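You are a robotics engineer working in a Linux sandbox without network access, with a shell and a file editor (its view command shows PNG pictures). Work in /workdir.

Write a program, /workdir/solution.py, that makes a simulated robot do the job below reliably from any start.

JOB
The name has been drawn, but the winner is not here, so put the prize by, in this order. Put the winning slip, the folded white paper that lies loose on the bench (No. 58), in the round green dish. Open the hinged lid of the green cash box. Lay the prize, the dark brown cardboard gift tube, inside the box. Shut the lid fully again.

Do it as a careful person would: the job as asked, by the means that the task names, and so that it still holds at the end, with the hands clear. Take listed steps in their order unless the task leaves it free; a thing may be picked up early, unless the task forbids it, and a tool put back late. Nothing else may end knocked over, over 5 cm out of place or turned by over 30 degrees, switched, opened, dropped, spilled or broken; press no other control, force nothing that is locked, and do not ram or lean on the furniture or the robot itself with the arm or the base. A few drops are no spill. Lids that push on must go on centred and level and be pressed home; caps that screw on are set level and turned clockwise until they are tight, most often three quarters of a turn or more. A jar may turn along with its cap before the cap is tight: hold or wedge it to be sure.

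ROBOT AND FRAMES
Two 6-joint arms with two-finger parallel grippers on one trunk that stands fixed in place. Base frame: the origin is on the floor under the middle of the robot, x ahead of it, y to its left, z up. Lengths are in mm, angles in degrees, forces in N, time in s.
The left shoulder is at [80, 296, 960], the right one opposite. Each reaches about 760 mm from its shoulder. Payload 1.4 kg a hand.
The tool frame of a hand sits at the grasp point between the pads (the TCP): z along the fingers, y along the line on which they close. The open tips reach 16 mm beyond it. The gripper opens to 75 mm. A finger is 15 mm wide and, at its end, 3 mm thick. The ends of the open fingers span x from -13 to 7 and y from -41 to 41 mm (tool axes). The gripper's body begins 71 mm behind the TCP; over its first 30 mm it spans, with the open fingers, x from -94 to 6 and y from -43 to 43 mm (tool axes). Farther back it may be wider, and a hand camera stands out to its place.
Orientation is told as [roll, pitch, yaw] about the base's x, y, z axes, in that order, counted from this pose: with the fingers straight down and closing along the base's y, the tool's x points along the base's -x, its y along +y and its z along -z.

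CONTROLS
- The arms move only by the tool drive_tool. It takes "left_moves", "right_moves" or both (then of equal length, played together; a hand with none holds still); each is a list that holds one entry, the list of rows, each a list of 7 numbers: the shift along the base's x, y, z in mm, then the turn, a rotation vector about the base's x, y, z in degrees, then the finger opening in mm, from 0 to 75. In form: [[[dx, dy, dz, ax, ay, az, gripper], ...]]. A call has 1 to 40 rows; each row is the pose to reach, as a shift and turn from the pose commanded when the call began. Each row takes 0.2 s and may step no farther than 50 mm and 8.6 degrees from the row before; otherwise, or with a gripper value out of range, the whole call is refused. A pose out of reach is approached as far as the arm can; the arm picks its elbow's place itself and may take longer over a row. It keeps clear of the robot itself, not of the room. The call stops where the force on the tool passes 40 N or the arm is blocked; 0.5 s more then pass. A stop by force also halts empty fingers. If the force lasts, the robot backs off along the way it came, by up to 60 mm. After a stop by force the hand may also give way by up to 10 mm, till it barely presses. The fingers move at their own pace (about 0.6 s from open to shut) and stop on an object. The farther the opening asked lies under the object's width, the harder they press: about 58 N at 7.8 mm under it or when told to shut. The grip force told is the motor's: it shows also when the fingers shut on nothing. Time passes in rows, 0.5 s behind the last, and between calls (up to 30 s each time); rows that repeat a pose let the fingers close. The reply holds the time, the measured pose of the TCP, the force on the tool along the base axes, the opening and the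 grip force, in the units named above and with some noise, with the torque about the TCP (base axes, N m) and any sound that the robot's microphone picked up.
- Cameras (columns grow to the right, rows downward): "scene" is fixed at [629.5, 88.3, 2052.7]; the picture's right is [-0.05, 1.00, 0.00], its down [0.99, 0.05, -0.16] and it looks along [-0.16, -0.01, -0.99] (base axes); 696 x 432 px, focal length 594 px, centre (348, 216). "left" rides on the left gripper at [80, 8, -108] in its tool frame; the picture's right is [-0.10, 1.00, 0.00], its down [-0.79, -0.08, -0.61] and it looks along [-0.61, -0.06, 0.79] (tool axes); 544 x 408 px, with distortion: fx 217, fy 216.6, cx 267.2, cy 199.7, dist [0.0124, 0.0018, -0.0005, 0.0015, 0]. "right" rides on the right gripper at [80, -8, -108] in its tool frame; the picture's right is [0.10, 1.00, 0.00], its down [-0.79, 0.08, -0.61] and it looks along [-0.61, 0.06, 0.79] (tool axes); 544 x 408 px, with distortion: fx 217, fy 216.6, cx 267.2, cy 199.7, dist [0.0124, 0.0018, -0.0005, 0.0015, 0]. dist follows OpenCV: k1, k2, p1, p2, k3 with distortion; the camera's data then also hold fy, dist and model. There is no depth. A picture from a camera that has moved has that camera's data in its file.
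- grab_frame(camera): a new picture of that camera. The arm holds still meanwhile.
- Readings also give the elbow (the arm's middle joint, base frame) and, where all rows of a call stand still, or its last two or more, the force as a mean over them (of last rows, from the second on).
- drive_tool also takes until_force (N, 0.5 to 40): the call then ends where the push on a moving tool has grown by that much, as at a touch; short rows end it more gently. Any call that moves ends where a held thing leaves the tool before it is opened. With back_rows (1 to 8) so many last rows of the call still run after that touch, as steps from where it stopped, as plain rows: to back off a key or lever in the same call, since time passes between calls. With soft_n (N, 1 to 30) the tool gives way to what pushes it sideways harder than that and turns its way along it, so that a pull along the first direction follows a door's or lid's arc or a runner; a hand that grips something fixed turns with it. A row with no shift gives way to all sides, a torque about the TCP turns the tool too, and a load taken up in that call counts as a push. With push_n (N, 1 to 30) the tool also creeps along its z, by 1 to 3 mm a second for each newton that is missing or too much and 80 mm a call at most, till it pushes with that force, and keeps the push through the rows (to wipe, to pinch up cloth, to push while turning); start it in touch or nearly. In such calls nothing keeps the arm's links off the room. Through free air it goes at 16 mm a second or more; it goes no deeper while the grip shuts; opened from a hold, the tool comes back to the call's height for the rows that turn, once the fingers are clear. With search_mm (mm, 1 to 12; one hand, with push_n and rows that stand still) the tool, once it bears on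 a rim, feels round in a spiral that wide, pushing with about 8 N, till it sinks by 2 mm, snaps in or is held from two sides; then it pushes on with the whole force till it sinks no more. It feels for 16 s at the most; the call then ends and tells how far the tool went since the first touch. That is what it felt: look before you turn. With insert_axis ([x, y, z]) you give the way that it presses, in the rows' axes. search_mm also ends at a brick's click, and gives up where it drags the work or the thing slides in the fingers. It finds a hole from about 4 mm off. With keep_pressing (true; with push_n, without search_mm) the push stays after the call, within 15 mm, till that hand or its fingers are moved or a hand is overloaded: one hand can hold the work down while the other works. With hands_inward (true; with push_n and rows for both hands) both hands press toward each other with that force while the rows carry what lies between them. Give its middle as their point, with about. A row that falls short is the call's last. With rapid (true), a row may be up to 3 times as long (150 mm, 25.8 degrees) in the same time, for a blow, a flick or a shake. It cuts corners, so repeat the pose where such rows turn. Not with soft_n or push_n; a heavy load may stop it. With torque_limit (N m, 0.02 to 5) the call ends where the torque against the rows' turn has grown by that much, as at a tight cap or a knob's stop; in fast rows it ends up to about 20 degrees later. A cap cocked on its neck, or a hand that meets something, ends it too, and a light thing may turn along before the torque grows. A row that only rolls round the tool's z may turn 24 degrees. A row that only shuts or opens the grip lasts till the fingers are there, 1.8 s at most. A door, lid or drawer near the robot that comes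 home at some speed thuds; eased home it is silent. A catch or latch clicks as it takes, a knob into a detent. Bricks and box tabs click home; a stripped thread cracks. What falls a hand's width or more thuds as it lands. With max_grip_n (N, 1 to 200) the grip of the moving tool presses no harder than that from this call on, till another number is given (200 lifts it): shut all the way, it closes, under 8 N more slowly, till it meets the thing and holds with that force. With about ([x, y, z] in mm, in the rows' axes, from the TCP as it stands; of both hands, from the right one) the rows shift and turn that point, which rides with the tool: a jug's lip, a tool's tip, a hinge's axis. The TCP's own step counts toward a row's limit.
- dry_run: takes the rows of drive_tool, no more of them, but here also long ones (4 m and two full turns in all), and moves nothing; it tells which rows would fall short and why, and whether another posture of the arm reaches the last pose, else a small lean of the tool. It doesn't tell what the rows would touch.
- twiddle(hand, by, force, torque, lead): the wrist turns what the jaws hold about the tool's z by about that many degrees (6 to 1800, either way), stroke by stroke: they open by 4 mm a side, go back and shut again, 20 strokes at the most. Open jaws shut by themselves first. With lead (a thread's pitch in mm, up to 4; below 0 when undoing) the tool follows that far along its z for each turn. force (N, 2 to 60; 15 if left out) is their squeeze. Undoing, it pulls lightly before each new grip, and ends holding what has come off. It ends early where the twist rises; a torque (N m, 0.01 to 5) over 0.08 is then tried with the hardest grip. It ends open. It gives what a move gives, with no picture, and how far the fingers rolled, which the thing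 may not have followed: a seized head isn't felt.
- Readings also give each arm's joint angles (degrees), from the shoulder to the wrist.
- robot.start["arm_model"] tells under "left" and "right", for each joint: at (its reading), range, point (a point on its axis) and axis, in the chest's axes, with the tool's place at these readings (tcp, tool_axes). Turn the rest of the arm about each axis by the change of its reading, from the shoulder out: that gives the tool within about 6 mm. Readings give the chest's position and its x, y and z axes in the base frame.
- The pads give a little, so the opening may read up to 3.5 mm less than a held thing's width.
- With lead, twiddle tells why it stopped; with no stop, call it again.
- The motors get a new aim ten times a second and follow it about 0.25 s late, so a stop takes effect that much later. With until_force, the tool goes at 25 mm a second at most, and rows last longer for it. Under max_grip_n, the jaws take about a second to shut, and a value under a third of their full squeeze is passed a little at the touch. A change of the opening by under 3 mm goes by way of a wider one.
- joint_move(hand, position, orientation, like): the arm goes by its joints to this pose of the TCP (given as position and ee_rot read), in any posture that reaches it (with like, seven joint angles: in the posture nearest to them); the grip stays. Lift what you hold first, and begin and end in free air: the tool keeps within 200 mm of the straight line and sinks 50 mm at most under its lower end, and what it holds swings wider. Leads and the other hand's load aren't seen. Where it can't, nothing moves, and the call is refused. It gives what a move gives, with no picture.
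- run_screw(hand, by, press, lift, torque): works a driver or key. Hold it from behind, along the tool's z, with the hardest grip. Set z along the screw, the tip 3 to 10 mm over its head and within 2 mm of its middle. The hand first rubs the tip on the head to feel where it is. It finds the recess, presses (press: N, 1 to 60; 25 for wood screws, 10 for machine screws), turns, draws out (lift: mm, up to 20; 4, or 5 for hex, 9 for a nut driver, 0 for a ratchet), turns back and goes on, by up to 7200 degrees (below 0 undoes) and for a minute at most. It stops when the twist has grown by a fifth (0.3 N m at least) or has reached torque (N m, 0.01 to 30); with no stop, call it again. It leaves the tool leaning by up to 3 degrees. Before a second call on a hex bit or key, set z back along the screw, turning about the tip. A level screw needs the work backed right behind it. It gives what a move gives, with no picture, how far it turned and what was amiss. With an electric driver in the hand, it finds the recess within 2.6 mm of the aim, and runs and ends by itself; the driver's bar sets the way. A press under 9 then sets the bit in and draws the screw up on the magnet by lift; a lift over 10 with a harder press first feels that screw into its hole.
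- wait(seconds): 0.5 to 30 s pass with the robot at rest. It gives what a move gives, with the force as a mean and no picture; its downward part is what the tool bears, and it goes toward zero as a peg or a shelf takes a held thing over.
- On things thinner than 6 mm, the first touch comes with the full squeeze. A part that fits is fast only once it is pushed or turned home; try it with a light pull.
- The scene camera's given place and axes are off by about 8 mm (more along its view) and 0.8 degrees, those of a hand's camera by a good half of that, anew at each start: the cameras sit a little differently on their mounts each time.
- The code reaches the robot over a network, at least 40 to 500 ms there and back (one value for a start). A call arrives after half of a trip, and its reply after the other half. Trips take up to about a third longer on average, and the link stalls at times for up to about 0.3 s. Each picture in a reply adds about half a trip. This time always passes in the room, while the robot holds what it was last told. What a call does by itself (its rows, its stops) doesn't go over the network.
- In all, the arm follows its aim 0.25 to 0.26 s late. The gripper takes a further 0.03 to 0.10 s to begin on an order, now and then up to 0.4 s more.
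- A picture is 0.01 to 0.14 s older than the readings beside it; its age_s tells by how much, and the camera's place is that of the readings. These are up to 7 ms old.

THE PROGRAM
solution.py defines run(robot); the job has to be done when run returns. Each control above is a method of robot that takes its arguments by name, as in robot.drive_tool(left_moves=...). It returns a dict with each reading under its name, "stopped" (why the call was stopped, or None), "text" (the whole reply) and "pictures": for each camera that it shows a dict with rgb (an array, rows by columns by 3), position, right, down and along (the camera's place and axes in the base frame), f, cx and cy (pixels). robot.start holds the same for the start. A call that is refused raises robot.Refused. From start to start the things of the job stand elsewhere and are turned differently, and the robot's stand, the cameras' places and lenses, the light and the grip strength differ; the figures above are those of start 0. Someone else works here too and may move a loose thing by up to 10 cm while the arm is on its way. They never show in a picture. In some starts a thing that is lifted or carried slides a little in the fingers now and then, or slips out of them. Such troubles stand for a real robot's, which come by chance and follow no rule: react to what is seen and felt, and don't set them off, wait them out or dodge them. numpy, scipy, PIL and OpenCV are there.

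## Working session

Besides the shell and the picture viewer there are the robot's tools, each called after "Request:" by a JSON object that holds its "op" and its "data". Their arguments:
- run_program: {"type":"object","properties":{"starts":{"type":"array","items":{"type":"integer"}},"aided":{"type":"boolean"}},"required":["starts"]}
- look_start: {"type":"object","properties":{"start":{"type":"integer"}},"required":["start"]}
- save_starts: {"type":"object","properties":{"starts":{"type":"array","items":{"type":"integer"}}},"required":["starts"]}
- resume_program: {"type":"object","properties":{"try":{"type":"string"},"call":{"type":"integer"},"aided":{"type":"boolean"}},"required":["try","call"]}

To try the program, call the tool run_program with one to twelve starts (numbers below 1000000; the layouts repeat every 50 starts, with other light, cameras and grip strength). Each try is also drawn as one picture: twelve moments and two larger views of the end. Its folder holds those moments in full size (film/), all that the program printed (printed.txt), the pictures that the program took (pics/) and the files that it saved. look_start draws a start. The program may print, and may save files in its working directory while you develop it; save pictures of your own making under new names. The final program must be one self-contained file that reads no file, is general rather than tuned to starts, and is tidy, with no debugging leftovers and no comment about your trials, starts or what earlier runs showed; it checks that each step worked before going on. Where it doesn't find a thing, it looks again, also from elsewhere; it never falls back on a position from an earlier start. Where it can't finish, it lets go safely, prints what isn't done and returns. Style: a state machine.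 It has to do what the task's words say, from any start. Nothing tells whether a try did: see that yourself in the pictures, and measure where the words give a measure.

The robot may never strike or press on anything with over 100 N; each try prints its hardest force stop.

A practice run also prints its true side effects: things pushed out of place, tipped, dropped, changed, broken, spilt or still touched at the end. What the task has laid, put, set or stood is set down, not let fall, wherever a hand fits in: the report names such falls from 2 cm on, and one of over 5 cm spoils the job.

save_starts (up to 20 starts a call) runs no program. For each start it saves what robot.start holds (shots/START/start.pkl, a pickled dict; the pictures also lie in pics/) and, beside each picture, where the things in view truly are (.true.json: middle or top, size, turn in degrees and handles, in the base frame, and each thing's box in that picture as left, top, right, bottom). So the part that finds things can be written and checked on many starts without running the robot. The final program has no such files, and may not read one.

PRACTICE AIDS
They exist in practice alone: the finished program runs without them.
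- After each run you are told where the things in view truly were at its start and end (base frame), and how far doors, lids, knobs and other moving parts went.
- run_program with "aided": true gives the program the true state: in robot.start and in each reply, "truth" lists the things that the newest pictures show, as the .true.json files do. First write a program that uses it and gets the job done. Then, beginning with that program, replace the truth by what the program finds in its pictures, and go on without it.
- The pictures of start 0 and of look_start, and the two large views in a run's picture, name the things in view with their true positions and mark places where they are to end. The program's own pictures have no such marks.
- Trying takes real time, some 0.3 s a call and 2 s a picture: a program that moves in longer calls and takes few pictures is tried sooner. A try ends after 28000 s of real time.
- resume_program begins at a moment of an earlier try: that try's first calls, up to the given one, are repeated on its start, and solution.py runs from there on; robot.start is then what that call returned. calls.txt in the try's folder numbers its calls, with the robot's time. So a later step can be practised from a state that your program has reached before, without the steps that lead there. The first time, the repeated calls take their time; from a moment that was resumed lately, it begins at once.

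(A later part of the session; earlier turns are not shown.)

```bash
cd /workdir && sed -n 1,520p solution.py
```

```text
"""Put the winning slip in the dish, then shut the gift tube in the cash box.

Things are located in the scene picture. A hand's picture is matched to the grain
of the bench in that picture, which tells where the hand truly is. Grips and
paths are searched against a model of the arm and of what stands on the bench.
Lengths are in mm and angles in degrees. A spot is (x, y, heading) on the bench.
"""
import copy
from collections import namedtuple
from contextlib import suppress
from dataclasses import dataclass, replace
from functools import partial
from itertools import product, takewhile
from typing import Callable

import cv2
import numpy as np
from scipy import ndimage
from scipy.optimize import least_squares
from scipy.spatial import cKDTree
from scipy.spatial.transform import Rotation

RNG = np.random.default_rng(0)
X, Y, Z = np.eye(3)
DOWN = np.diag([-1.0, 1.0, -1.0])
BENCH = 910.0


class Setback(Exception):
    """A step did not work as planned."""


# ---------------------------------------------------------------- geometry

def unit(v):
    return v / np.linalg.norm(v, axis=-1, keepdims=True)


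def spin(vector):
    """Rotation matrices of rotation vectors."""
    vector = np.asarray(vector, float)
    matrices = Rotation.from_rotvec(vector.reshape(-1, 3), degrees=True).as_matrix()
    return matrices.reshape(vector.shape + (3,))


def turn(axis, angle):
    return spin(np.multiply.outer(angle, axis))


def turn_between(start, end):
    matrices = end @ np.swapaxes(start, -1, -2)
    vectors = Rotation.from_matrix(matrices.reshape(-1, 3, 3)).as_rotvec(degrees=True)
    return vectors.reshape(matrices.shape[:-1])


def apply(matrix, vector):
    return np.einsum('...ij,...j->...i', matrix, vector)


def vec(*parts):
    return np.stack(np.broadcast_arrays(*parts), -1).astype(float)


def placed(spot, points):
    """Points of a thing, given in its own frame, when it stands at a spot."""
    spot = np.asarray(spot, float)
    return apply(turn(Z, spot[..., 2]), points) + vec(spot[..., 0], spot[..., 1], BENCH)


def within(spot, points):
    """The inverse of placed()."""
    return (points - placed(spot, np.zeros(3))) @ turn(Z, spot[2])


def apart(a, b):
    return np.hypot(a[0] - b[0], a[1] - b[1])


def near(spot, distance):
    return lambda point: apart(point, spot) < distance


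def wrapped(angle, period=360.0):
    return (angle + period / 2) % period - period / 2


class Pose:
    """Positions with their axes, any number of them at once."""

    def __init__(self, at, axes):
        shape = np.broadcast_shapes(at.shape[:-1], axes.shape[:-2])
        self.at = np.broadcast_to(at, shape + (3,))
        self.axes = np.broadcast_to(axes, shape + (3, 3))

    @classmethod
    def of(cls, spot):
        return cls(placed(spot, np.zeros(3)), turn(Z, spot[..., 2]))

    def __getitem__(self, index):
        return Pose(self.at[index], self.axes[index])

    def shifted(self, offset):
        return Pose(self.at + apply(self.axes, offset), self.axes)

    def turned(self, axis, angle):
        return Pose(self.at, self.axes @ turn(axis, angle))

    def raised(self, height):
        return Pose(self.at + vec(0, 0, height), self.axes)

    def moved(self, change):
        """Shifted and turned along and about the base's axes."""
        return Pose(self.at + change[..., :3], spin(change[..., 3:]) @ self.axes)

    def change_to(self, other):
        return np.concatenate([other.at - self.at, turn_between(self.axes, other.axes)], -1)

    def outward(self, points):
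        return self.at[..., None, :] + points @ np.swapaxes(self.axes, -1, -2)

    def inward(self, points):
        return (points - self.at[..., None, :]) @ self.axes


def search(score, low, high, count, rounds, seeds=()):
    """Maximise a vectorised score between bounds by ever narrower random draws."""
    low, high = np.asarray(low, float), np.asarray(high, float)
    draws = np.vstack([*seeds, RNG.uniform(low, high, (2 * count, len(low)))])
    for done in range(rounds):
        values = score(draws)
        order = np.argsort(-values)[:max(count // (10 + 5 * done), 3)]
        best = draws[order]
        noise = RNG.normal(size=(count, len(low))) * (high - low) * 0.13 * 0.62 ** done
        offspring = best[RNG.integers(len(best), size=count)] + noise
        draws = np.vstack([best, np.clip(offspring, low, high)])
    return best[0], values[order[0]]


# ------------------------------------------------------ shapes of the things

def rounded_rectangle(half_x, half_y, height, radius=9.0):
    t = np.radians([0, 30, 60, 90])
    corner = vec(half_x + radius * (np.cos(t) - 1), half_y + radius * (np.sin(t) - 1), height)
    return np.vstack([corner * [i, j, 1] for i in (1, -1) for j in (1, -1)])


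def circle(radius, height):
    t = np.radians(np.arange(0, 360, 18))
    return vec(radius * np.cos(t), radius * np.sin(t), height)


def octagon(along):
    t = np.radians(np.arange(22.5, 360, 45))
    return vec(along, 21 * np.cos(t), 20 + 21 * np.sin(t))


# A shape is a list of convex parts. The x axis of the box runs from hinge to tab,
# that of the tube along it and that of the slip away from its fold.
HINGE = np.array([-86.0, 0.0, 54.0])
WIDE_OPEN = 105.0
BOX_BODY = np.vstack([rounded_rectangle(77, 118, 1), rounded_rectangle(83, 124, 54)])
BOX_MOUTH = [rounded_rectangle(80, 121, 54)]
BOX_FOOT = vec(*np.meshgrid(np.linspace(-80, 80, 7), np.linspace(-120, 120, 9)), 20).reshape(-1, 3)
BOX_LID = np.vstack([rounded_rectangle(*size) for size in
                     ((83, 124, 54), (81, 122, 75), (71, 112, 81), (53, 94, 82))])
TUBE = [np.vstack([octagon(-81.5), octagon(81.5)])]
TUBE_SLEEVE = [np.vstack([octagon(-66), octagon(66)])]
DISH = [np.vstack([circle(48, 0), circle(65, 24)])]
SLIP = [vec([-12, -12, 26, 26], [-13, 13, -13, 13], 1),
        vec([-12, -12, 13, 13], [-13, 13, -13, 13], [1, 1, 29, 29])]


def box_shape(lid):
    return [BOX_BODY, HINGE + apply(turn(Y, -lid), BOX_LID - HINGE)]


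# ---------------------------------------------------------------- pictures

WOOD_COLOUR = np.float32([215, 175, 118])


def blur(image, sigma):
    return cv2.GaussianBlur(image, (0, 0), sigma)


def halved(image):
    return cv2.resize(image, None, fx=0.5, fy=0.5, interpolation=cv2.INTER_AREA)


def grown(mask, pixels):
    return cv2.dilate(np.uint8(mask), np.ones((2 * pixels + 1,) * 2, np.uint8)) > 0


def balanced(raw):
    """The picture with the bench in its usual colour, allowing for channels that are clipped."""
    r, g, b = cv2.split(raw)
    wood = (r >= 0.97 * g) & (g > 0.5 * r) & (b < 0.8 * g) & (b > 0.4 * g) & (r > 100)
    sound = wood & (r < 248)
    if sound.sum() < 500:
        return raw
    colour = np.median(raw[sound] / g[sound, None], 0) * np.median(g[wood])
    colour[2] = np.median(b[wood])
    rgb = raw * WOOD_COLOUR / colour
    rgb[(g > 245) & (b < 245), 1] *= 1.08
    for channel in (1, 0):
        clipped = raw[..., channel] > 245
        rgb[clipped, channel] = np.maximum(rgb[clipped, channel], 1.02 * rgb[clipped, channel + 1])
    return rgb


class View:
    """A picture, sorted by colour, with the place and the lens of its camera."""

    def __init__(self, picture):
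        raw = np.float32(picture['rgb'])
        axes = np.array([picture['right'], picture['down'], picture['along']], float).T
        self.place = np.array(picture['position'], float)
        self.axes = Rotation.from_matrix(axes).as_matrix()
        self.focus = np.array([picture['f'], picture.get('fy', picture['f'])])
        self.centre = np.array([picture['cx'], picture['cy']]) - 0.5
        self.distortion = picture.get('dist', np.zeros(5))
        self.size = raw.shape[:2]
        self.hidden = np.zeros(self.size, bool)
        self.rgb = balanced(raw)
        r, g, b = cv2.split(blur(self.rgb, 0.7))
        self.grain = np.log(self.rgb[..., 2] + 0.5 * self.rgb[..., 1] + 20)
        self.greenness = g - r
        self.green = (g - r > 2 + 0.04 * g) & (g > 0.95 * b)
        self.white = (g > 90) & (b > 0.85 * g) & (r < 1.3 * g) & (r > g - 4)
        self.wood = (r > 80) & (r > 0.97 * g) & (g > 0.66 * r) & (b < 0.88 * g)
        self.dark = (r < 125) & (g < 85) & ~self.green & ~(self.wood & (b < 0.72 * g))
        self.brown = self.dark & (r > 1.25 * g + 2) & (r < 2 * g + 4) & (g > b)

    def bend(self, n):
        k1, k2, p1, p2, k3 = map(float, self.distortion)
        x, y = np.clip(n[..., 0], -3, 3), np.clip(n[..., 1], -3, 3)
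        r = x * x + y * y
        radial = r * (k1 + r * (k2 + r * k3))
        return np.stack([x * radial + 2 * p1 * x * y + p2 * (r + 2 * x * x),
                         y * radial + 2 * p2 * x * y + p1 * (r + 2 * y * y)], -1)

    def lens(self, local):
        n = local[..., :2] / np.maximum(local[..., 2:], 5.0)
        return (n + self.bend(n)) * self.focus + self.centre

    def project(self, points):
        return self.lens((points - self.place) @ self.axes)

    def rays(self, pixels):
        """Lines of sight in the camera's axes."""
        n = seen = (pixels - self.centre) / self.focus
        for _ in range(3):
            n = seen - self.bend(n)
        return unit(vec(n[..., 0], n[..., 1], 1))

    def hit(self, rays, height):
        """Where lines of sight come down to a height over the bench."""
        way = rays @ self.axes.T
        return self.place + way * (BENCH + height - self.place[2]) / np.minimum(way[..., 2:], -1e-3)

    def sample(self, image, points):
        pixels = np.float32(self.project(points))
        return cv2.remap(image, pixels[..., 0], pixels[..., 1], cv2.INTER_LINEAR)

    def silhouette(self, parts):
        mask = np.zeros(self.size, np.uint8)
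        for points in parts:
            cv2.fillConvexPoly(mask, cv2.convexHull(np.int32(8 * self.project(points))), 1, shift=3)
        return mask > 0

    def outline(self, shape, spot):
        return self.silhouette([placed(spot, part) for part in shape])

    def hide(self, centres, radii):
        """Mark what lies behind these balls as unseen."""
        depths = (centres - self.place) @ self.axes[:, 2]
        mask = np.uint8(self.hidden)
        for (u, v), radius, depth in zip(self.project(centres), radii, depths):
            if depth > 55:
                cv2.circle(mask, (round(u), round(v)), round(self.focus[0] * radius / depth), 1, -1)
        self.hidden = mask > 0

    def moved(self, error, about):
        """The view with its camera turned about a point and shifted."""
        view, rotation = copy.copy(self), spin(error[3:])
        view.place = about + rotation @ (self.place - about) + error[:3]
        view.axes = rotation @ self.axes
        return view


# -------------------------------------------------- where a hand truly is

FINGER_EDGE = np.array([[-24, 37.5, -12], [-13, 37.5, 4], [-4, 37.5, 14], [6, 38.3, 15],
                        [6, 40.4, 15], [6, 42.8, 1], [6, 45.4, -12], [6, 49.8, -24]])


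def find_mount(view, tool):
    """How far a hand's camera sits off its given place, from the open fingers' edges."""
    ends = tool.outward(np.array([(a * [1, side, 1], b * [1, side, 1]) for side in (1, -1)
                                  for a, b in zip(FINGER_EDGE, FINGER_EDGE[1:])]))
    along = np.repeat(ends[:, 1] - ends[:, 0], 5, 0)
    shares = np.tile(np.linspace(0.15, 0.85, 5), len(ends))
    points = np.repeat(ends[:, 0], 5, 0) + along * shares[:, None]
    du, dv = unit(view.project(points + unit(along)) - view.project(points)).T[..., None]
    slope_v, slope_u = np.gradient(blur(np.sqrt(view.rgb), 0.9), axis=(0, 1))
    best = np.zeros(3)
    for steps in (np.arange(-14, 14.1, 1.0), np.arange(-1.2, 1.3, 0.2)):
        shifts = best + vec(*np.meshgrid(steps, steps, steps)).reshape(-1, 3)
        seen = points - (shifts @ tool.axes.T)[:, None]
        su, sv = view.sample(slope_u, seen), view.sample(slope_v, seen)
        across, lengthwise = np.linalg.norm([su * dv - sv * du, su * du + sv * dv], axis=-1)
        best = shifts[np.sqrt(np.maximum(across - lengthwise, 0)).mean(1).argmax()]
    return best


class GrainMatch:
    """Finds the error (shift, turn) of a hand's pose from the grain of the bench."""

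    def __init__(self, view, scene, tcp, expected, spread):
        self.view, self.scene, self.tcp = view, scene, tcp
        self.expected, self.spread = expected, np.asarray(spread, float)
        self.rays = view.rays(vec(*np.indices(view.size)[::-1]))
        self.bare = ~grown(~view.wood | view.hidden, 2)
        self.reference = np.dstack([scene.grain, ~grown(~scene.wood | scene.hidden, 2)])

    def compare(self, error):
        """The grain as seen and as foretold, where both show the bench, and the points there."""
        view = self.view.moved(error, self.tcp)
        points = view.hit(self.rays, 0)
        foretold = self.scene.sample(self.reference, points)
        steep = self.rays @ view.axes[2] < -0.14
        both = np.float32(halved(foretold[..., 1] * self.bare * steep) > 0.99)

        def mean(image, sigma):
            return blur(image * both, sigma) / (blur(both, sigma) + 1e-4)

        def detail(image):
            band = mean(image, 0.9) - mean(image, 4)
            return both * band / np.sqrt(mean(band * band, 7) + 0.008 ** 2)

        seen, foretold = halved(view.grain), halved(foretold[..., 0])
        return detail(seen), detail(foretold), both > 0, halved(points)

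    def by_patches(self, error, reach, size=14):
        seen, foretold, both, points = self.compare(error)
        seen, span = np.pad(seen, reach), 2 * (size + reach) + 1
        matches, centres = [], []
        for v in range(size, both.shape[0] - size, 12):
            for u in range(size, both.shape[1] - size, 16):
                patch = np.s_[v - size:v + size + 1, u - size:u + size + 1]
                if both[v, u] and both[patch].mean() > 0.45:
                    around = seen[v - size:, u - size:][:span, :span]
                    match = cv2.matchTemplate(around, foretold[patch], cv2.TM_CCORR_NORMED)
                    matches.append(np.pad(np.maximum(match, 0) ** 2, 1))
                    centres.append((u, v))
        if len(centres) < 6:
            return error
        matches, centres = np.array(matches), np.array(centres)
        matches += ndimage.maximum_filter(matches, (1, 3, 3))
        points = points[centres[:, 1], centres[:, 0]] - self.tcp

        def score(errors):
            local = (points - errors[:, None, :3]) @ spin(errors[:, 3:]) + self.tcp
            shift = self.view.project(local) / 2 - 0.25 - centres
            u, v = np.clip(np.rint(shift + reach + 1), 0, 2 * reach + 2).astype(int).T
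            unlikely = (((errors - error) / self.spread) ** 2).sum(1)
            return matches[np.arange(len(centres)), v.T, u.T].mean(1) - 0.004 * unlikely

        seeds = [error, error + RNG.normal(size=(3000, 6)) * self.spread * reach / 22]
        return search(score, error - 3 * self.spread, error + 3 * self.spread, 2000, 7, seeds)[0]

    def refine(self, guess):
        """The error near a guess, or None if the two pictures do not agree there."""
        error = self.by_patches(self.by_patches(guess, 22), 8)
        for _ in range(6):
            seen, foretold, both, points = self.compare(error)
            inner = ~grown(~both, 1)
            if inner.sum() < 2500:
                return None
            contrast = np.sqrt(blur(seen ** 2, 6) * blur(foretold ** 2, 6) + 1e-6)
            alike = blur(seen * foretold, 6) / contrast
            slope = vec(*np.gradient((seen + foretold) / 2)[::-1])[inner]
            pixels = np.array([self.view.moved(error + step, self.tcp).project(points[inner]) / 2
                               for step in np.vstack([np.zeros(6), 0.1 * np.eye(6)])])
            effect = ((pixels[1:] - pixels[0]) * slope).sum(-1) / 0.1
            weighted = effect * np.clip(alike[inner], 0, 1) ** 4 / 12
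            pull = weighted @ (foretold - seen)[inner] - (error - self.expected) / self.spread ** 2
            certainty = weighted @ effect.T + np.diag(self.spread ** -2)
            error = error + 1.3 * np.linalg.solve(certainty, pull)
        agreement = (seen * foretold).sum() / np.sqrt((seen ** 2).sum() * (foretold ** 2).sum())
        return error if agreement > 0.55 else None

    def solve(self):
        """Begin at the expected error, then at guesses all round it."""
        for x, y in sorted(product((0, 2, -2), repeat=2), key=np.linalg.norm):
            error = self.refine(self.expected + self.spread * (x, y, 0, 0, 0, 0))
            if error is not None:
                return error
        return None


# ----------------------------------------------------------- finding things

def fit_outline(view, layers, seed, reach, swing):
    """The spot near seed at which shapes cover the most of their weights in the picture."""
    limit = np.array(view.size[::-1])

    def covered(weight, shape, spots):
        parts = [view.project(placed(spots[:, None], part)) for part in shape]
        pixels = np.concatenate(parts, 1)
        low = np.clip(pixels.min(1), 0, limit - 1).astype(int)
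        high = np.clip(pixels.max(1) + 2, low + 1, limit).astype(int)
        sums = []
        for i, (a, b) in enumerate(zip(low, high)):
            mask = np.zeros((b - a)[::-1], np.uint8)
            for part in parts:
                cv2.fillConvexPoly(mask, cv2.convexHull(np.int32(8 * (part[i] - a))), 1, shift=3)
            sums.append((weight[a[1]:b[1], a[0]:b[0]] * mask).sum())
        return np.array(sums)

    span = np.array([reach, reach, swing])
    return search(lambda spots: sum(covered(*layer, spots) for layer in layers),
                  seed - span, seed + span, 160, 9, [seed])


def candidates(view, seeds, colour, neutral, shape, allowed, *layers):
    """Fit the shape to each likely blob of seeds.

    Yields the spot, the pixels that it covers, the share of them that has the thing's
    colour and the share of their surroundings that has it too.
    """
    points = np.vstack(shape)
    reach = 15 + 0.3 * np.ptp(points[:, 0])
    known = ~(neutral | view.hidden)
    layers = [(np.float32(np.where(colour, 1, -1) * known), shape), *layers]
    _, _, stats, centres = cv2.connectedComponentsWithStats(np.uint8(seeds & ~view.hidden))
    for area, centre in zip(stats[1:, cv2.CC_STAT_AREA], centres[1:]):
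        seed = view.hit(view.rays(centre), points[:, 2].mean()) * [1, 1, 0]
        if area < 20 or not allowed(seed):
            continue
        if not 0.15 < area / (view.outline(shape, seed).sum() + 1) < 3.5:
            continue
        spot, _ = fit_outline(view, layers, seed, reach, 180)
        spot, _ = fit_outline(view, layers, spot, 0.4 * reach, 12)
        whole = view.outline(shape, spot)
        inside = whole & known
        if inside.sum() > max(20, 0.35 * whole.sum()):
            margin = 1 + int(np.sqrt(whole.sum()) / 15)
            ring = grown(whole, 2 * margin + 1) & ~grown(whole, margin)
            yield spot, inside, colour[inside].mean(), (colour & known)[ring].mean()


def best_spot(rated, least):
    value, spot = max(rated, key=lambda pair: pair[0], default=(-1, None))
    return spot if value > least else None


def find_slip(view, allowed, close_up=False):
    """Unlike a gleam, the slip has nothing dark round it; unlike a note, it is small and white."""
    white = ~grown(~grown(view.white, 1), 1)
    rated = []
    for spot, inside, fill, spill in candidates(view, white, white, view.dark, SLIP, allowed):
        ring = placed(spot, circle(45, 0))
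        around = view.silhouette([ring]) & ~(inside | view.hidden | view.green)
        dark = view.dark[around].sum() / (around.sum() + 1)
        unseen = 1 - view.sample(np.float32(~view.hidden), ring[None]).mean()
        _, g, b = view.rgb[inside & white].sum(0) + 1
        rated.append((fill - 2 * spill - 2 * dark - 0.5 * unseen - 3 * max(0.96 - b / g, 0), spot))
    return best_spot(rated, 0.3 if close_up else 0.45)


def find_dish(view, allowed):
    green = ndimage.binary_fill_holes(~grown(~grown(view.green, 2), 2))
    found = candidates(view, green, green, view.hidden, DISH, allowed)
    return best_spot([(fill - spill, spot) for spot, _, fill, spill in found], 0.55)


def find_tube(view, allowed, close_up=False):
    """A brown sleeve between black caps. From close up, a gleam may turn part of it grey."""
    seeds = grown(~grown(~grown(view.brown, 1), 2), 1)
    lettering = view.white & grown(view.brown, 3)
    brownness = np.where(view.brown, 0.5, 0 if close_up else -0.5) * (view.dark & ~view.hidden)
    sleeve = np.float32(brownness), TUBE_SLEEVE
    found = candidates(view, seeds, view.dark, lettering, TUBE, allowed, sleeve)
    rated = []
    for spot, inside, fill, spill in found:
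        middle = view.outline(TUBE_SLEEVE, spot)
        shares = [(view.brown & part).sum() / ((view.dark & part).sum() + 1)
                  for part in (inside & middle, inside & ~grown(middle, 1))]
        rated.append((fill - 0.5 * spill + shares[0] - 0.5 * shares[1], spot))
    return best_spot(rated, 0.8 if close_up else 1.15)


def fit_box_edges(view, spot, lid):
    """Refine the spot of the box on the edges between its green and the bench."""
    steps = np.arange(-6, 6.1, 0.25)
    greenness = np.where(view.hidden, np.float32(np.nan), view.greenness)
    start = spot
    for _ in range(3):
        points, normals = [], []
        for part in box_shape(lid):
            corners = view.project(placed(spot, part))
            hull = cv2.convexHull(np.float32(corners), returnPoints=False)[:, 0]
            for i, j in zip(hull, np.roll(hull, -1)):
                shares = np.linspace(0, 1, int(np.linalg.norm(part[j] - part[i]) / 4) + 1)[1:-1]
                points += [part[i] + share * (part[j] - part[i]) for share in shares]
                normals += [unit(corners[j] - corners[i])[::-1] * [1, -1]] * len(shares)
        points, normals = np.array(points), np.array(normals)
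        across = view.project(placed(spot, points))[:, None] + normals[:, None] * steps[:, None]
        profile = cv2.remap(greenness, *np.float32(across.T).swapaxes(1, 2), cv2.INTER_CUBIC,
                            borderValue=np.nan)
        clear = np.isfinite(profile).all(1) & (profile[:, 0] > 8) & (profile[:, -1] < 0)
        steepest = (profile[clear, :-8] - profile[clear, 8:]).argmax(1) + 4
        edge, points, normals = across[clear, steepest], points[clear], normals[clear]

        def misfit(trial):
            off = ((view.project(placed(trial, points)) - edge) * normals).sum(1)
            return np.r_[off, 0.3 * (trial - start)]

        spot = least_squares(misfit, spot, loss='soft_l1', f_scale=0.5).x
```

```bash
cd /workdir && sed -n 520,1010p solution.py
```

```text
        spot = least_squares(misfit, spot, loss='soft_l1', f_scale=0.5).x
    return spot


def tab_evidence(view, spot):
    """Above zero if the shut box has its tab, not its two hinges, toward its x axis.

    Both stand out alike on the two halves of their side. A plain side in full view has the tab.
    """
    def stands_out(side, part, beside):
        halves = []
        for half in (1, -1):
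            strip = placed(spot, vec(side * np.arange(80, 95), half * np.arange(104)[:, None], 57))
            r, g, _ = cv2.split(np.sqrt(view.sample(view.rgb, strip)))
            looks = np.hstack([g / 6, g - r])
            halves.append(looks[part].mean(0) - looks[beside].mean(0))
        return np.sqrt(max((halves[0] * halves[1]).mean(), 0))

    evidence = 0.2 * np.tanh(10 * unit(within(spot, view.place))[0])
    for side in (1, -1):
        evidence += side * stands_out(side, np.r_[:31], np.r_[38:47])
        evidence -= side * stands_out(side, np.r_[54:87], np.r_[39:47, 94:102])
    return evidence


def find_box(view, before, lids):
    """The spot of the box, near the one before if any, and which of these angles its lid has."""
    green = ndimage.binary_fill_holes(view.green)
    weight = np.float32(np.where(green, 1, np.where(view.wood, -1, -0.5)) * ~view.hidden)
    if before is None:
        inmost = np.unravel_index(ndimage.distance_transform_edt(green).argmax(), view.size)
        seed = view.hit(view.rays(np.array(inmost[::-1])), 60) * [1, 1, 0]
        fits = {0.0: fit_outline(view, [(weight, box_shape(0))], seed, 80, 90)}
    else:
        fits = {lid: fit_outline(view, [(weight, box_shape(lid))], before, 130, 45) for lid in lids}
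    lid = max(fits, key=lambda angle: fits[angle][1])
    covered = green[view.outline(box_shape(lid), fits[lid][0]) & ~view.hidden]
    if covered.sum() < 0.7 * len(covered) + 200:
        return None, lid
    spot = fit_box_edges(view, fits[lid][0], lid)
    if before is None:
        spot[2] += 0 if tab_evidence(view, spot) > 0 else 180
    return spot, lid


# ---------------------------------------------------------------- the arms

# The joints are counted as azimuth, upper arm's rise, elbow, wrist, swing and roll.
LOWEST = np.array([-110.0, -28, 8, -70, -85, -115])
HIGHEST = np.array([110.0, 150, 156, 97, 85, 115])
RESERVE = np.array([0.0, 0, 6, 2, 1, 1])
STIFFNESS = np.array([80e3, 80e3, 80e3, 10e3, 10e3, 10e3]) * np.radians(1) ** 2  # N mm / degree^2
UPPER_ARM, FOREARM, WRIST_LINK = 264.0, 252.3, 74.0
WRIST = np.array([-44.0, 0.0, -166.5])
PAD = np.array([1.0, 0.0, 9.0])
FINGER = [(13, -3, 1.5), (4, -12, 2.5), (-6, -19, 3.5), (-16, -26, 4.5),
          (-27, -35, 6.5), (-39, -46, 8), (-52, -61, 10), (-65, -82, 11.5)]
GRIPPER = ([(x, y, -86, 16) for x in (-9, -32, -56, -79) for y in (-30, 0, 30)]
           + [(-44, 0, z, 31) for z in (-115, -140, -165)] + [(-80, 0, -112, 18)]
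           + [(x, 0, -110, 12) for x in (0, 20, 40, 60)] + [(84, 0, -113, 22)])
NO_LOAD = np.zeros((0, 4))
# Covariances of the six joints' errors and of the shift and turn that remain against the scene.
FIRST_DOUBT = np.diag([0.4, 0.3, 0.3, 2, 1.5, 2, 15, 15, 2, 0.4, 0.4, 0.4]) ** 2
FRESH_DOUBT = np.diag([0, 0, 0, 0, 0, 0, 1.5, 1.5, 1, 0.35, 0.35, 0.35]) ** 2


def ahead(azimuth, rise):
    azimuth, rise = np.radians(azimuth), np.radians(rise)
    return vec(np.cos(azimuth) * np.cos(rise), np.sin(azimuth) * np.cos(rise), np.sin(rise))


def forward(root, joints):
    """The pose that an arm reaches with these joints."""
    azimuth, upper, elbow, wrist, swing, roll = np.moveaxis(joints, -1, 0)
    pitch = upper - elbow - wrist
    links = ((20, 0), (UPPER_ARM, upper), (FOREARM, upper - elbow), (WRIST_LINK, pitch))
    centre = root + sum(length * ahead(azimuth, rise) for length, rise in links)
    axes = turn(Z, azimuth) @ turn(Y, -pitch - 90) @ turn(X, swing) @ DOWN @ turn(Z, roll)
    return Pose(centre - axes @ WRIST, axes)


def inverse(root, pose):
    """The joints that reach a pose. Out of reach, the elbow's angle is below zero."""
    x, y, z = np.moveaxis(pose.shifted(WRIST).at - root, -1, 0)
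    azimuth = np.arctan2(y, x)
    axes = turn(Z, -np.degrees(azimuth)) @ pose.axes
    pitch = np.arctan2(axes[..., 2, 2], axes[..., 0, 2])
    out, up = np.hypot(x, y) - 20 - WRIST_LINK * np.cos(pitch), z - WRIST_LINK * np.sin(pitch)
    stretch = (out ** 2 + up ** 2 - UPPER_ARM ** 2 - FOREARM ** 2) / (2 * UPPER_ARM * FOREARM)
    elbow = np.arccos(np.clip(stretch, -1, 1)) - np.maximum(stretch - 1, 0)
    upper = np.arctan2(up, out) + np.angle(UPPER_ARM + FOREARM * np.exp(1j * elbow))
    axes = turn(Y, np.degrees(pitch)) @ axes
    swing = np.arctan2(axes[..., 1, 2], axes[..., 0, 2])
    roll = np.arctan2(axes[..., 2, 1], -axes[..., 2, 0])
    return np.degrees(vec(azimuth, upper, elbow, upper - elbow - pitch, swing, roll))


def rows_for(change, step, angle):
    return np.maximum(np.linalg.norm(change[..., :3], axis=-1) / step,
                      np.linalg.norm(change[..., 3:], axis=-1) / angle)


def slack(joints):
    return (np.minimum(joints - LOWEST, HIGHEST - joints) - RESERVE).min(-1)


class Hand:
    """An arm with gripper and camera. Poses are true ones; aims are in terms of its readings."""

    def __init__(self, robot, name):
        self.robot, self.name, self.reply = robot, name, robot.start
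        self.side = 1 if name == 'left' else -1
        self.root = vec(60, 300 * self.side, 960)
        self.joint_error, self.pose_error, self.doubt = np.zeros(6), np.zeros(6), FIRST_DOUBT
        self.opening, self.load = 75.0, NO_LOAD
        self.aligned = self.heard_click = False
        self.aim = self.read_pose
        self.mount = find_mount(View(robot.start['pictures'][name]), self.read_pose)

    def reading(self, what):
        return np.array(self.reply[f'{self.name}_{what}'], float)

    @property
    def read_pose(self):
        axes = Rotation.from_euler('xyz', self.reading('ee_rot'), degrees=True).as_matrix()
        return Pose(self.reading('position'), axes @ DOWN)

    @property
    def posture(self):
        return inverse(self.root, self.read_pose)

    @property
    def pose(self):
        return self.pose_at(self.posture)

    def mirrored(self, posture):
        return posture * [self.side, 1, 1, 1, self.side, self.side]

    def pose_at(self, joints):
        return forward(self.root, joints + self.joint_error).moved(self.pose_error)

    def joints(self, pose):
        return inverse(self.root, pose.moved(-self.pose_error)) - self.joint_error

    def aim_for(self, pose):
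        """The aim within reach that comes nearest to a pose."""
        joints = self.joints(pose)
        joints += max(LOWEST[2] - joints[2], 0) * np.array([0, 0.5, 1, -0.5, 0, 0])
        return forward(self.root, np.clip(joints, LOWEST, HIGHEST))

    def levers(self, joints):
        """How the hand shifts and turns for a degree of each joint."""
        joints = joints[..., None, :]
        return self.pose_at(joints).change_to(self.pose_at(joints + 0.01 * np.eye(6))) / 0.01

    def exerting(self, pose, force):
        """Where to aim so that the soft joints hold the hand in a pose while it exerts a force."""
        joints = self.joints(pose)
        return self.pose_at(joints + apply(self.levers(joints)[..., :3], force) / STIFFNESS)

    def balls(self, pose, opening):
        """Balls that fill hand, load and arm: centres, radii and which of them may touch."""
        fingers = [(x, side * (opening / 2 + radius), z, radius)
                   for z, back, radius in FINGER for side in (1, -1)
                   for x in np.linspace(6 - radius, back + radius, 2 + -back // 22)]
        tool = np.vstack([self.load, fingers, GRIPPER])
        azimuth, upper, elbow, wrist = np.moveaxis(self.joints(pose), -1, 0)[:4]
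        link, motor = (ahead(azimuth, upper - elbow - wrist + more) for more in (0, 90))
        centre = pose.shifted(WRIST).at
        joint, forearm = centre - WRIST_LINK * link, ahead(azimuth, upper - elbow - 14)
        arm = [centre + 40 * motor, centre + 72 * motor, joint + 40 * motor + 25 * link]
        arm += [joint - back * forearm for back in range(0, 226, 45)]
        radii = np.r_[tool[:, 3], 33, 35, 30, 42, 38, 35, 35, 35, 35]
        tips = np.r_[[True] * len(self.load), tool[len(self.load):, 2] > -20, [False] * len(arm)]
        return np.concatenate([pose.outward(tool[:, :3]), np.stack(arm, -2)], -2), radii, tips > 0

    def reset_aim(self):
        """Take the pose that is read for the one that is commanded."""
        self.aim = self.read_pose

    def follow(self, way, step=30.0, rest=1, **options):
        """Aim at these poses in turn, by at most step a row, and rest for some rows."""
        poses = [self.aim]
        for goal in way:
            change = poses[-1].change_to(self.aim_for(goal))
            count = int(rows_for(change, step, 7)) + 1
            poses += poses[-1].moved(np.outer(np.arange(1, count + 1) / count, change))
        poses = poses[1:] + poses[-1:] * rest
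        while poses:
            changes = [self.aim.change_to(pose) for pose in poses[:40]]
            rows = [[*change.tolist(), float(self.opening)]
                    for change in takewhile(lambda c: np.linalg.norm(c[3:]) < 170, changes)]
            self.reply = self.robot.drive_tool(**{f'{self.name}_moves': [rows]}, **options)
            self.aim, poses = poses[len(rows) - 1], poses[len(rows):]
            self.heard_click |= 'click' in self.reply['text']
            astray = np.linalg.norm(self.reading('position') - self.aim.at) > 120
            if self.reply['stopped'] or astray or 'out of reach' in self.reply['text']:
                self.reset_aim()
                raise Setback(f"the {self.name} arm stopped short: {self.reply['stopped']}")

    def ease(self, way, force=(0, 0, 0)):
        """Move leg by leg, each making up for what the soft joints lost on the one before."""
        lag = np.zeros(6)
        for pose in way:
            self.follow([self.exerting(pose.moved(lag), force)], step=10)
            lag = np.clip(lag + self.pose.change_to(pose), -12, 12)

    def close(self, force):
        """Shut the fingers; gives the opening at which they come to rest."""
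        self.opening = 0.0
        self.follow([], rest=4, max_grip_n=force)
        return self.reading('opening')

    def open(self, width):
        self.opening = width
        self.follow([], rest=3)

    def swing(self, path):
        """Move along a fine path of joint angles."""
        poses = self.pose_at(path)
        rows = np.r_[0, rows_for(poses[:-1].change_to(poses[1:]), 32, 6.3).cumsum()]
        evenly = np.linspace(0, rows[-1], int(rows[-1]) + 2)[1:]
        self.follow(poses[np.searchsorted(rows, evenly)], step=45)
        if np.linalg.norm(self.reading('position') - self.aim.at) > 18:
            self.reset_aim()
            self.follow(poses[-1:])

    def look(self, scene):
        """Take a picture and learn from it where the hand truly is."""
        view = View(self.robot.grab_frame(camera=self.name)['pictures'][self.name])
        read = self.read_pose
        view.place += read.axes @ self.mount
        believed = view.moved(read.change_to(self.pose), read.at)
        centres, radii, _ = self.balls(self.pose, self.reading('opening'))
        believed.hide(centres, radii + 5)
        view.hidden = believed.hidden
        effect = np.vstack([self.levers(self.posture), np.eye(6)]).T
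        doubt = self.doubt + FRESH_DOUBT
        scatter = effect @ doubt @ effect.T
        spread = np.maximum(1.2 * np.sqrt(scatter.diagonal()), (4, 4, 3, 1.2, 1.2, 1.2))
        error = GrainMatch(view, scene, read.at, read.change_to(self.pose), spread).solve()
        if error is None:
            return believed
        gain = doubt @ effect.T @ np.linalg.inv(scatter)
        correction = gain @ self.pose.change_to(read.moved(error))
        self.joint_error += correction[:6]
        self.pose_error += correction[6:]
        self.doubt, self.aligned = doubt - gain @ effect @ doubt, True
        return view.moved(error, read.at)


# ---------------------------------------------------------------- planning

CELL = 4.0
GRID = vec(np.arange(150, 1000, CELL)[:, None], np.arange(-800, 800, CELL), BENCH)
CLUTTER_HEIGHT = 36.0
TRUNK = (0, 0, 700), (120, 370, 320)
BLOCKS = {'tube': ((0, 0, 20), (82, 20, 20)), 'slip': ((7, 0, 15), (19, 13, 15)),
          'lid': ((88, 0, 14), (87, 124, 14)), 'handle': ((86, 0, 32), (4, 40, 7))}
AMPLE, FAIR, TIGHT = 14.0, 8.0, 3.0
HOVER, STAND_OFF = 70.0, 45.0


def slab(points, middle, half):
    """Distance from a block; inside it, below zero."""
    beyond = [abs(points[..., i] - middle[i]) - half[i] for i in range(len(half))]
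    return np.sqrt(sum(np.maximum(b, 0) ** 2 for b in beyond)) + np.minimum(np.max(beyond, 0), 0)


def lid_pose(box, lid):
    return Pose.of(box).shifted(HINGE).turned(Y, -np.asarray(lid))


class Bench:
    """Where the things are, and how much room they leave."""

    def __init__(self, scene):
        self.spots, self.lid = {}, 0.0
        wood = scene.sample(np.float32(scene.wood), GRID)[:, abs(GRID[0, :, 1]) < 400]
        self.edge = GRID[np.argmax(ndimage.median_filter(wood.mean(1), 9) > 0.3), 0, 0]
        self.map_clutter(scene)

    def map_clutter(self, scene):
        bare = scene.sample(np.float32(scene.wood | scene.hidden), GRID + 12 * Z) > 0.5
        clutter = ndimage.binary_opening(~bare & (GRID[..., 0] > self.edge + 16), iterations=2)
        self.bare = CELL * ndimage.distance_transform_edt(~clutter)

    def imagined(self, lid, **changes):
        """The bench as it would be with this angle of the lid and with things elsewhere or gone."""
        bench, spots = copy.copy(self), {**self.spots, **changes}
        bench.spots = {name: spot for name, spot in spots.items() if spot is not None}
        bench.lid = lid
        return bench

    def bare_around(self, points):
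        cells = np.clip((points - GRID[0, 0])[..., :2] / CELL, 0, np.subtract(self.bare.shape, 1))
        return self.bare[cells[..., 0].astype(int), cells[..., 1].astype(int)]

    def gap(self, points, lid, without=None, touching=False):
        """Distance to the nearest thing. Points that are touching ignore bench top and lid."""
        height, bare = points[..., 2] - BENCH, self.bare_around(points)
        touchable = [slab(points, (self.edge + 990, 0, BENCH - 500), (1000, 2000, 500))]
        gaps = [np.hypot(bare, np.maximum(height - CLUTTER_HEIGHT, 0)), slab(points, *TRUNK)]
        for name, spot in self.spots.items():
            if name == without:
                continue
            local = within(spot, points)
            if name == 'box':
                wall = slab(local, (0, 0), (82, 123)) + 0.11 * np.clip(54 - height, 0, 54)
                gaps.append(np.hypot(wall, np.maximum(height - 53, 0)) - 1)
                local = lid_pose(spot, lid).inward(points)
                touchable += [slab(local, *BLOCKS['lid']), slab(local, *BLOCKS['handle'])]
            elif name == 'dish':
                rim = np.hypot(local[..., 0], local[..., 1]) - 62
                gaps.append(np.hypot(rim, np.maximum(height - 21, 0)) - 3)
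            else:
                gaps.append(slab(local, *BLOCKS[name]))
        return np.minimum(np.min(gaps, 0), np.where(touching, np.inf, np.min(touchable, 0)))

    def room(self, hand, pose, opening, lid, without=None, touching=False):
        """How far an arm in this pose is from striking something or from its joints' ends."""
        centres, radii, tips = hand.balls(pose, opening)
        gap = (self.gap(centres, lid, without, tips & touching) - radii).min(-1)
        return np.minimum(gap, 2 * slack(hand.joints(pose)))

    def route(self, hand, goal):
        """A clear path of joint angles to the goal; a load stays over the bench if it can."""
        start = hand.posture

        def path(bulges, count):
            share = np.linspace(0, 1, count)[:, None]
            return start + share * (goal - start) + np.sin(np.pi * share * [1, 2, 3]) @ bulges

        ends = self.room(hand, hand.pose_at(np.array([start, goal])), hand.opening, self.lid)
        ramp = 4.0 * np.arange(30)
        wanted = np.minimum(np.minimum(ends[0] + ramp, ends[1] + ramp[::-1]), 30)

        def shortfall(bulges):
            poses = hand.pose_at(path(bulges, len(wanted)))
            room = self.room(hand, poses, hand.opening, self.lid)
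            overhang = np.maximum(self.edge + 40 - poses.at[..., 0], 0) * bool(len(hand.load))
            return (np.maximum(wanted - room, 0) ** 2 + overhang).mean(-1), room.min(-1)

        def score(draws):
            return -shortfall(draws.reshape(-1, 3, 6))[0] - (draws ** 2).sum(1) / 150

        bulge = np.zeros((3, 6))
        if shortfall(bulge)[0] > 2:
            limit = np.outer([1, 0.5, 0.25], [40, 40, 50, 50, 40, 40]).ravel()
            bulge = search(score, -limit, limit, 160, 8, [bulge.ravel()])[0].reshape(3, 6)
        if shortfall(bulge)[1] < min(ends.min() - TIGHT, 2 * TIGHT):
            raise Setback(f'the {hand.name} arm has no clear way')
        return path(bulge, 400)


def best_plan(options, rate, low, high, least=TIGHT):
    """The option and the parameters that leave most room at least cost, if they leave enough."""
    def score(option, draws):
        room, cost = rate(*option, *draws.T[..., None])
        return np.minimum(room.min(-1), AMPLE) - cost[:, 0]

    plans = []
    for count in (200, 700):
        for option in options:
            parameters, value = search(partial(score, option), low, high, count, 9)
            plans.append((value, option, parameters))
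        plans.sort(key=lambda plan: -plan[0])
        options = [option for value, option, _ in plans[:3] if value > -20]
    for value, option, parameters in plans:
        if rate(*option, *parameters)[0].min() > least:
            return *option, *parameters
    return None


Site = namedtuple('Site', 'spot floor scatter reserved', defaults=(0, 0, cKDTree([Z])))
Transfer = namedtuple('Transfer', 'hand grip spots slants')


@dataclass(frozen=True)
class Thing:
    """A loose thing and how it is held."""
    name: str
    find: Callable
    balls: list
    grip_height: float
    grip_heading: float
    opening: float
    release: float
    force: float
    widths: tuple
    leeway: tuple

    def grip_pose(self, spot, lean, along, roll, tilt):
        """The hand that holds it at a spot: leaning and shifted along it, rolled round it."""
        middle = Pose.of(spot).raised(self.grip_height + 1.4 * abs(tilt))
        held = middle.turned(Z, self.grip_heading).turned(Y, -tilt).shifted(vec(along, 0, 0))
        return held.turned(X, roll).turned(Y, 180 - lean).shifted(-PAD)


WINNING_SLIP = Thing('slip', find_slip, balls=[(x, 0, 16, 20) for x in (-13, 13)],
                     grip_height=20, grip_heading=90, opening=46, release=62, force=30,
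                     widths=(0.6, 30), leeway=(0, 15, 0))
FALLEN_SLIP = replace(WINNING_SLIP, grip_height=11, opening=58)
GIFT_TUBE = Thing('tube', find_tube, balls=[(x, 0, 20, 21) for x in range(-69, 70, 23)],
                  grip_height=16, grip_heading=0, opening=62, release=52, force=20,
                  widths=(32, 47), leeway=(50, 35, 8))


def target_site(target, spot):
    floor, scatter = {'dish': (4, 5), 'box': (3, 50), 'bench': (0, 0)}[target]
    return Site(spot, floor, scatter)


def plan_transfer(bench, thing, hands, sites, grip=None, least=0.0):
    """One grip on a thing that suits all the sites. At a site with scatter it may lie any way."""
    def unpack(flips, parameters):
        for site, flip, i in zip(sites, flips, range(0, 10, 5)):
            x, y, heading, *slant = parameters[i:i + 5]
            yield site.spot + vec(x, y, heading + flip), slant

    def rate(hand, flips, lean, along, *parameters):
        rooms, cost = [], 0.03 * abs(lean - 15) + 0.08 * abs(along)
        for site, (spot, (roll, tilt)) in zip(sites, unpack(flips, parameters)):
            heights = site.floor + vec(0, HOVER)
            poses = thing.grip_pose(spot, lean, along, roll, tilt).raised(heights)
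            opening = thing.release if site.floor else thing.opening
            room = bench.room(hand, poses, opening, bench.lid, thing.name, touching=True)
            cost = cost + (0.002 if site.floor else 0.012) * roll ** 2 + 0.6 * abs(tilt)
            if site.scatter:
                points = Pose.of(spot).raised(AMPLE + 5).outward(balls[:, :3])
                gap = np.min([bench.gap(points, bench.lid, thing.name), points[..., 0] - bench.edge,
                              site.reserved.query(points)[0] - 35], 0)
                room = np.minimum(room, (gap - balls[:, 3]).min(-1))
                offset = np.linalg.norm((spot - site.spot)[..., :2], axis=-1)
                cost = cost + 2 * offset / site.scatter
            rooms.append(room)
        return np.min(rooms, 0), cost

    balls, (along, roll, tilt) = np.array(thing.balls), thing.leeway
    high = np.ravel([(scatter, scatter, 90 * bool(scatter), *((roll, tilt) if floor else (13, 0)))
                     for _, floor, scatter, _ in sites])
    low, high = np.r_[grip or (-55, -along), -high], np.r_[grip or (55, along), high]
    plan = best_plan(product(hands, product((0, 180), repeat=len(sites))), rate, low, high, least)
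    return plan and Transfer(plan[0], plan[2:4], *zip(*unpack(plan[1], plan[4:])))


class ByHandle:
    """The lid is moved by a square pinch on the low handle on its top."""
    opening, force = 36, 200
    low, high = (-30, -35, -7, -11), (30, 80, 7, 11)
    lid_weight, pinched_from, lowest, pressed = 5.5, 0.0, 0.0, 0.0

    def __init__(self, box, flip, along, lean, first_roll, last_roll):
        self.box, self.flip, self.along, self.lean = box, flip, along, lean
        self.rolls = first_roll, last_roll
        self.cost = 0.02 * (abs(along) + abs(lean - 30)) + 0.004 * np.hypot(*self.rolls) ** 2

    def roll(self, lid):
        return self.rolls[0] + (self.rolls[1] - self.rolls[0]) * lid / WIDE_OPEN

    def pose(self, lid, back=0.0, past=0.0):
        handle = lid_pose(self.box, lid).shifted(vec(86 + past, self.along, 34))
        pads = handle.turned(Y, -self.roll(lid)).shifted(vec(0, 0, back))
        return pads.turned(Z, self.flip).turned(Y, 180 - self.lean).shifted(-PAD)

    def approach(self, lid):
        """A rolled hand aims past the handle, so that its lower finger meets it first."""
        roll = self.roll(lid)
        return self.pose(lid, np.array([25, 8, -4]) + 0.07 * abs(roll), 0.22 * roll)


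class ByHandleAslant(ByHandle):
    """A pinch that reaches farther, but bears less pull."""
    low, high = (-30, -35, -45, -45), (30, 80, 45, 45)


class ByTab:
    """A finger lifts the lid by its tab and skirt; near upright, the skirt is pinched."""
    opening, force = 60, 15
    low, high = (-1, -40, -40, -15), (1, 40, 40, 8)
    lid_weight, pinched_from, lowest, pressed = 2.0, 61.0, 4.0, -5.0
    # Angle of the lid, the lower fingertip's x and z in the lid's frame, the hand's pitch.
    STATIONS = np.array([(-8, 165, -12, 30), (0, 166, -12, 30), (6, 165, -2, 30), (14, 152, -5, 29),
                         (25, 145, 4, 15), (40, 144, 17, 5), (50, 141, 24, -4), (61, 139, 23, -21),
                         (105, 139, 18, 15)], float)

    def __init__(self, box, flip, side, first_yaw, last_yaw, steeper):
        self.box, self.flip, self.along, self.steeper = box, flip, np.copysign(22, side), steeper
        self.yaws = first_yaw, last_yaw
        self.cost = 0.12 * abs(first_yaw) + 0.05 * abs(last_yaw) + 0.1 * abs(steeper + 8)
```

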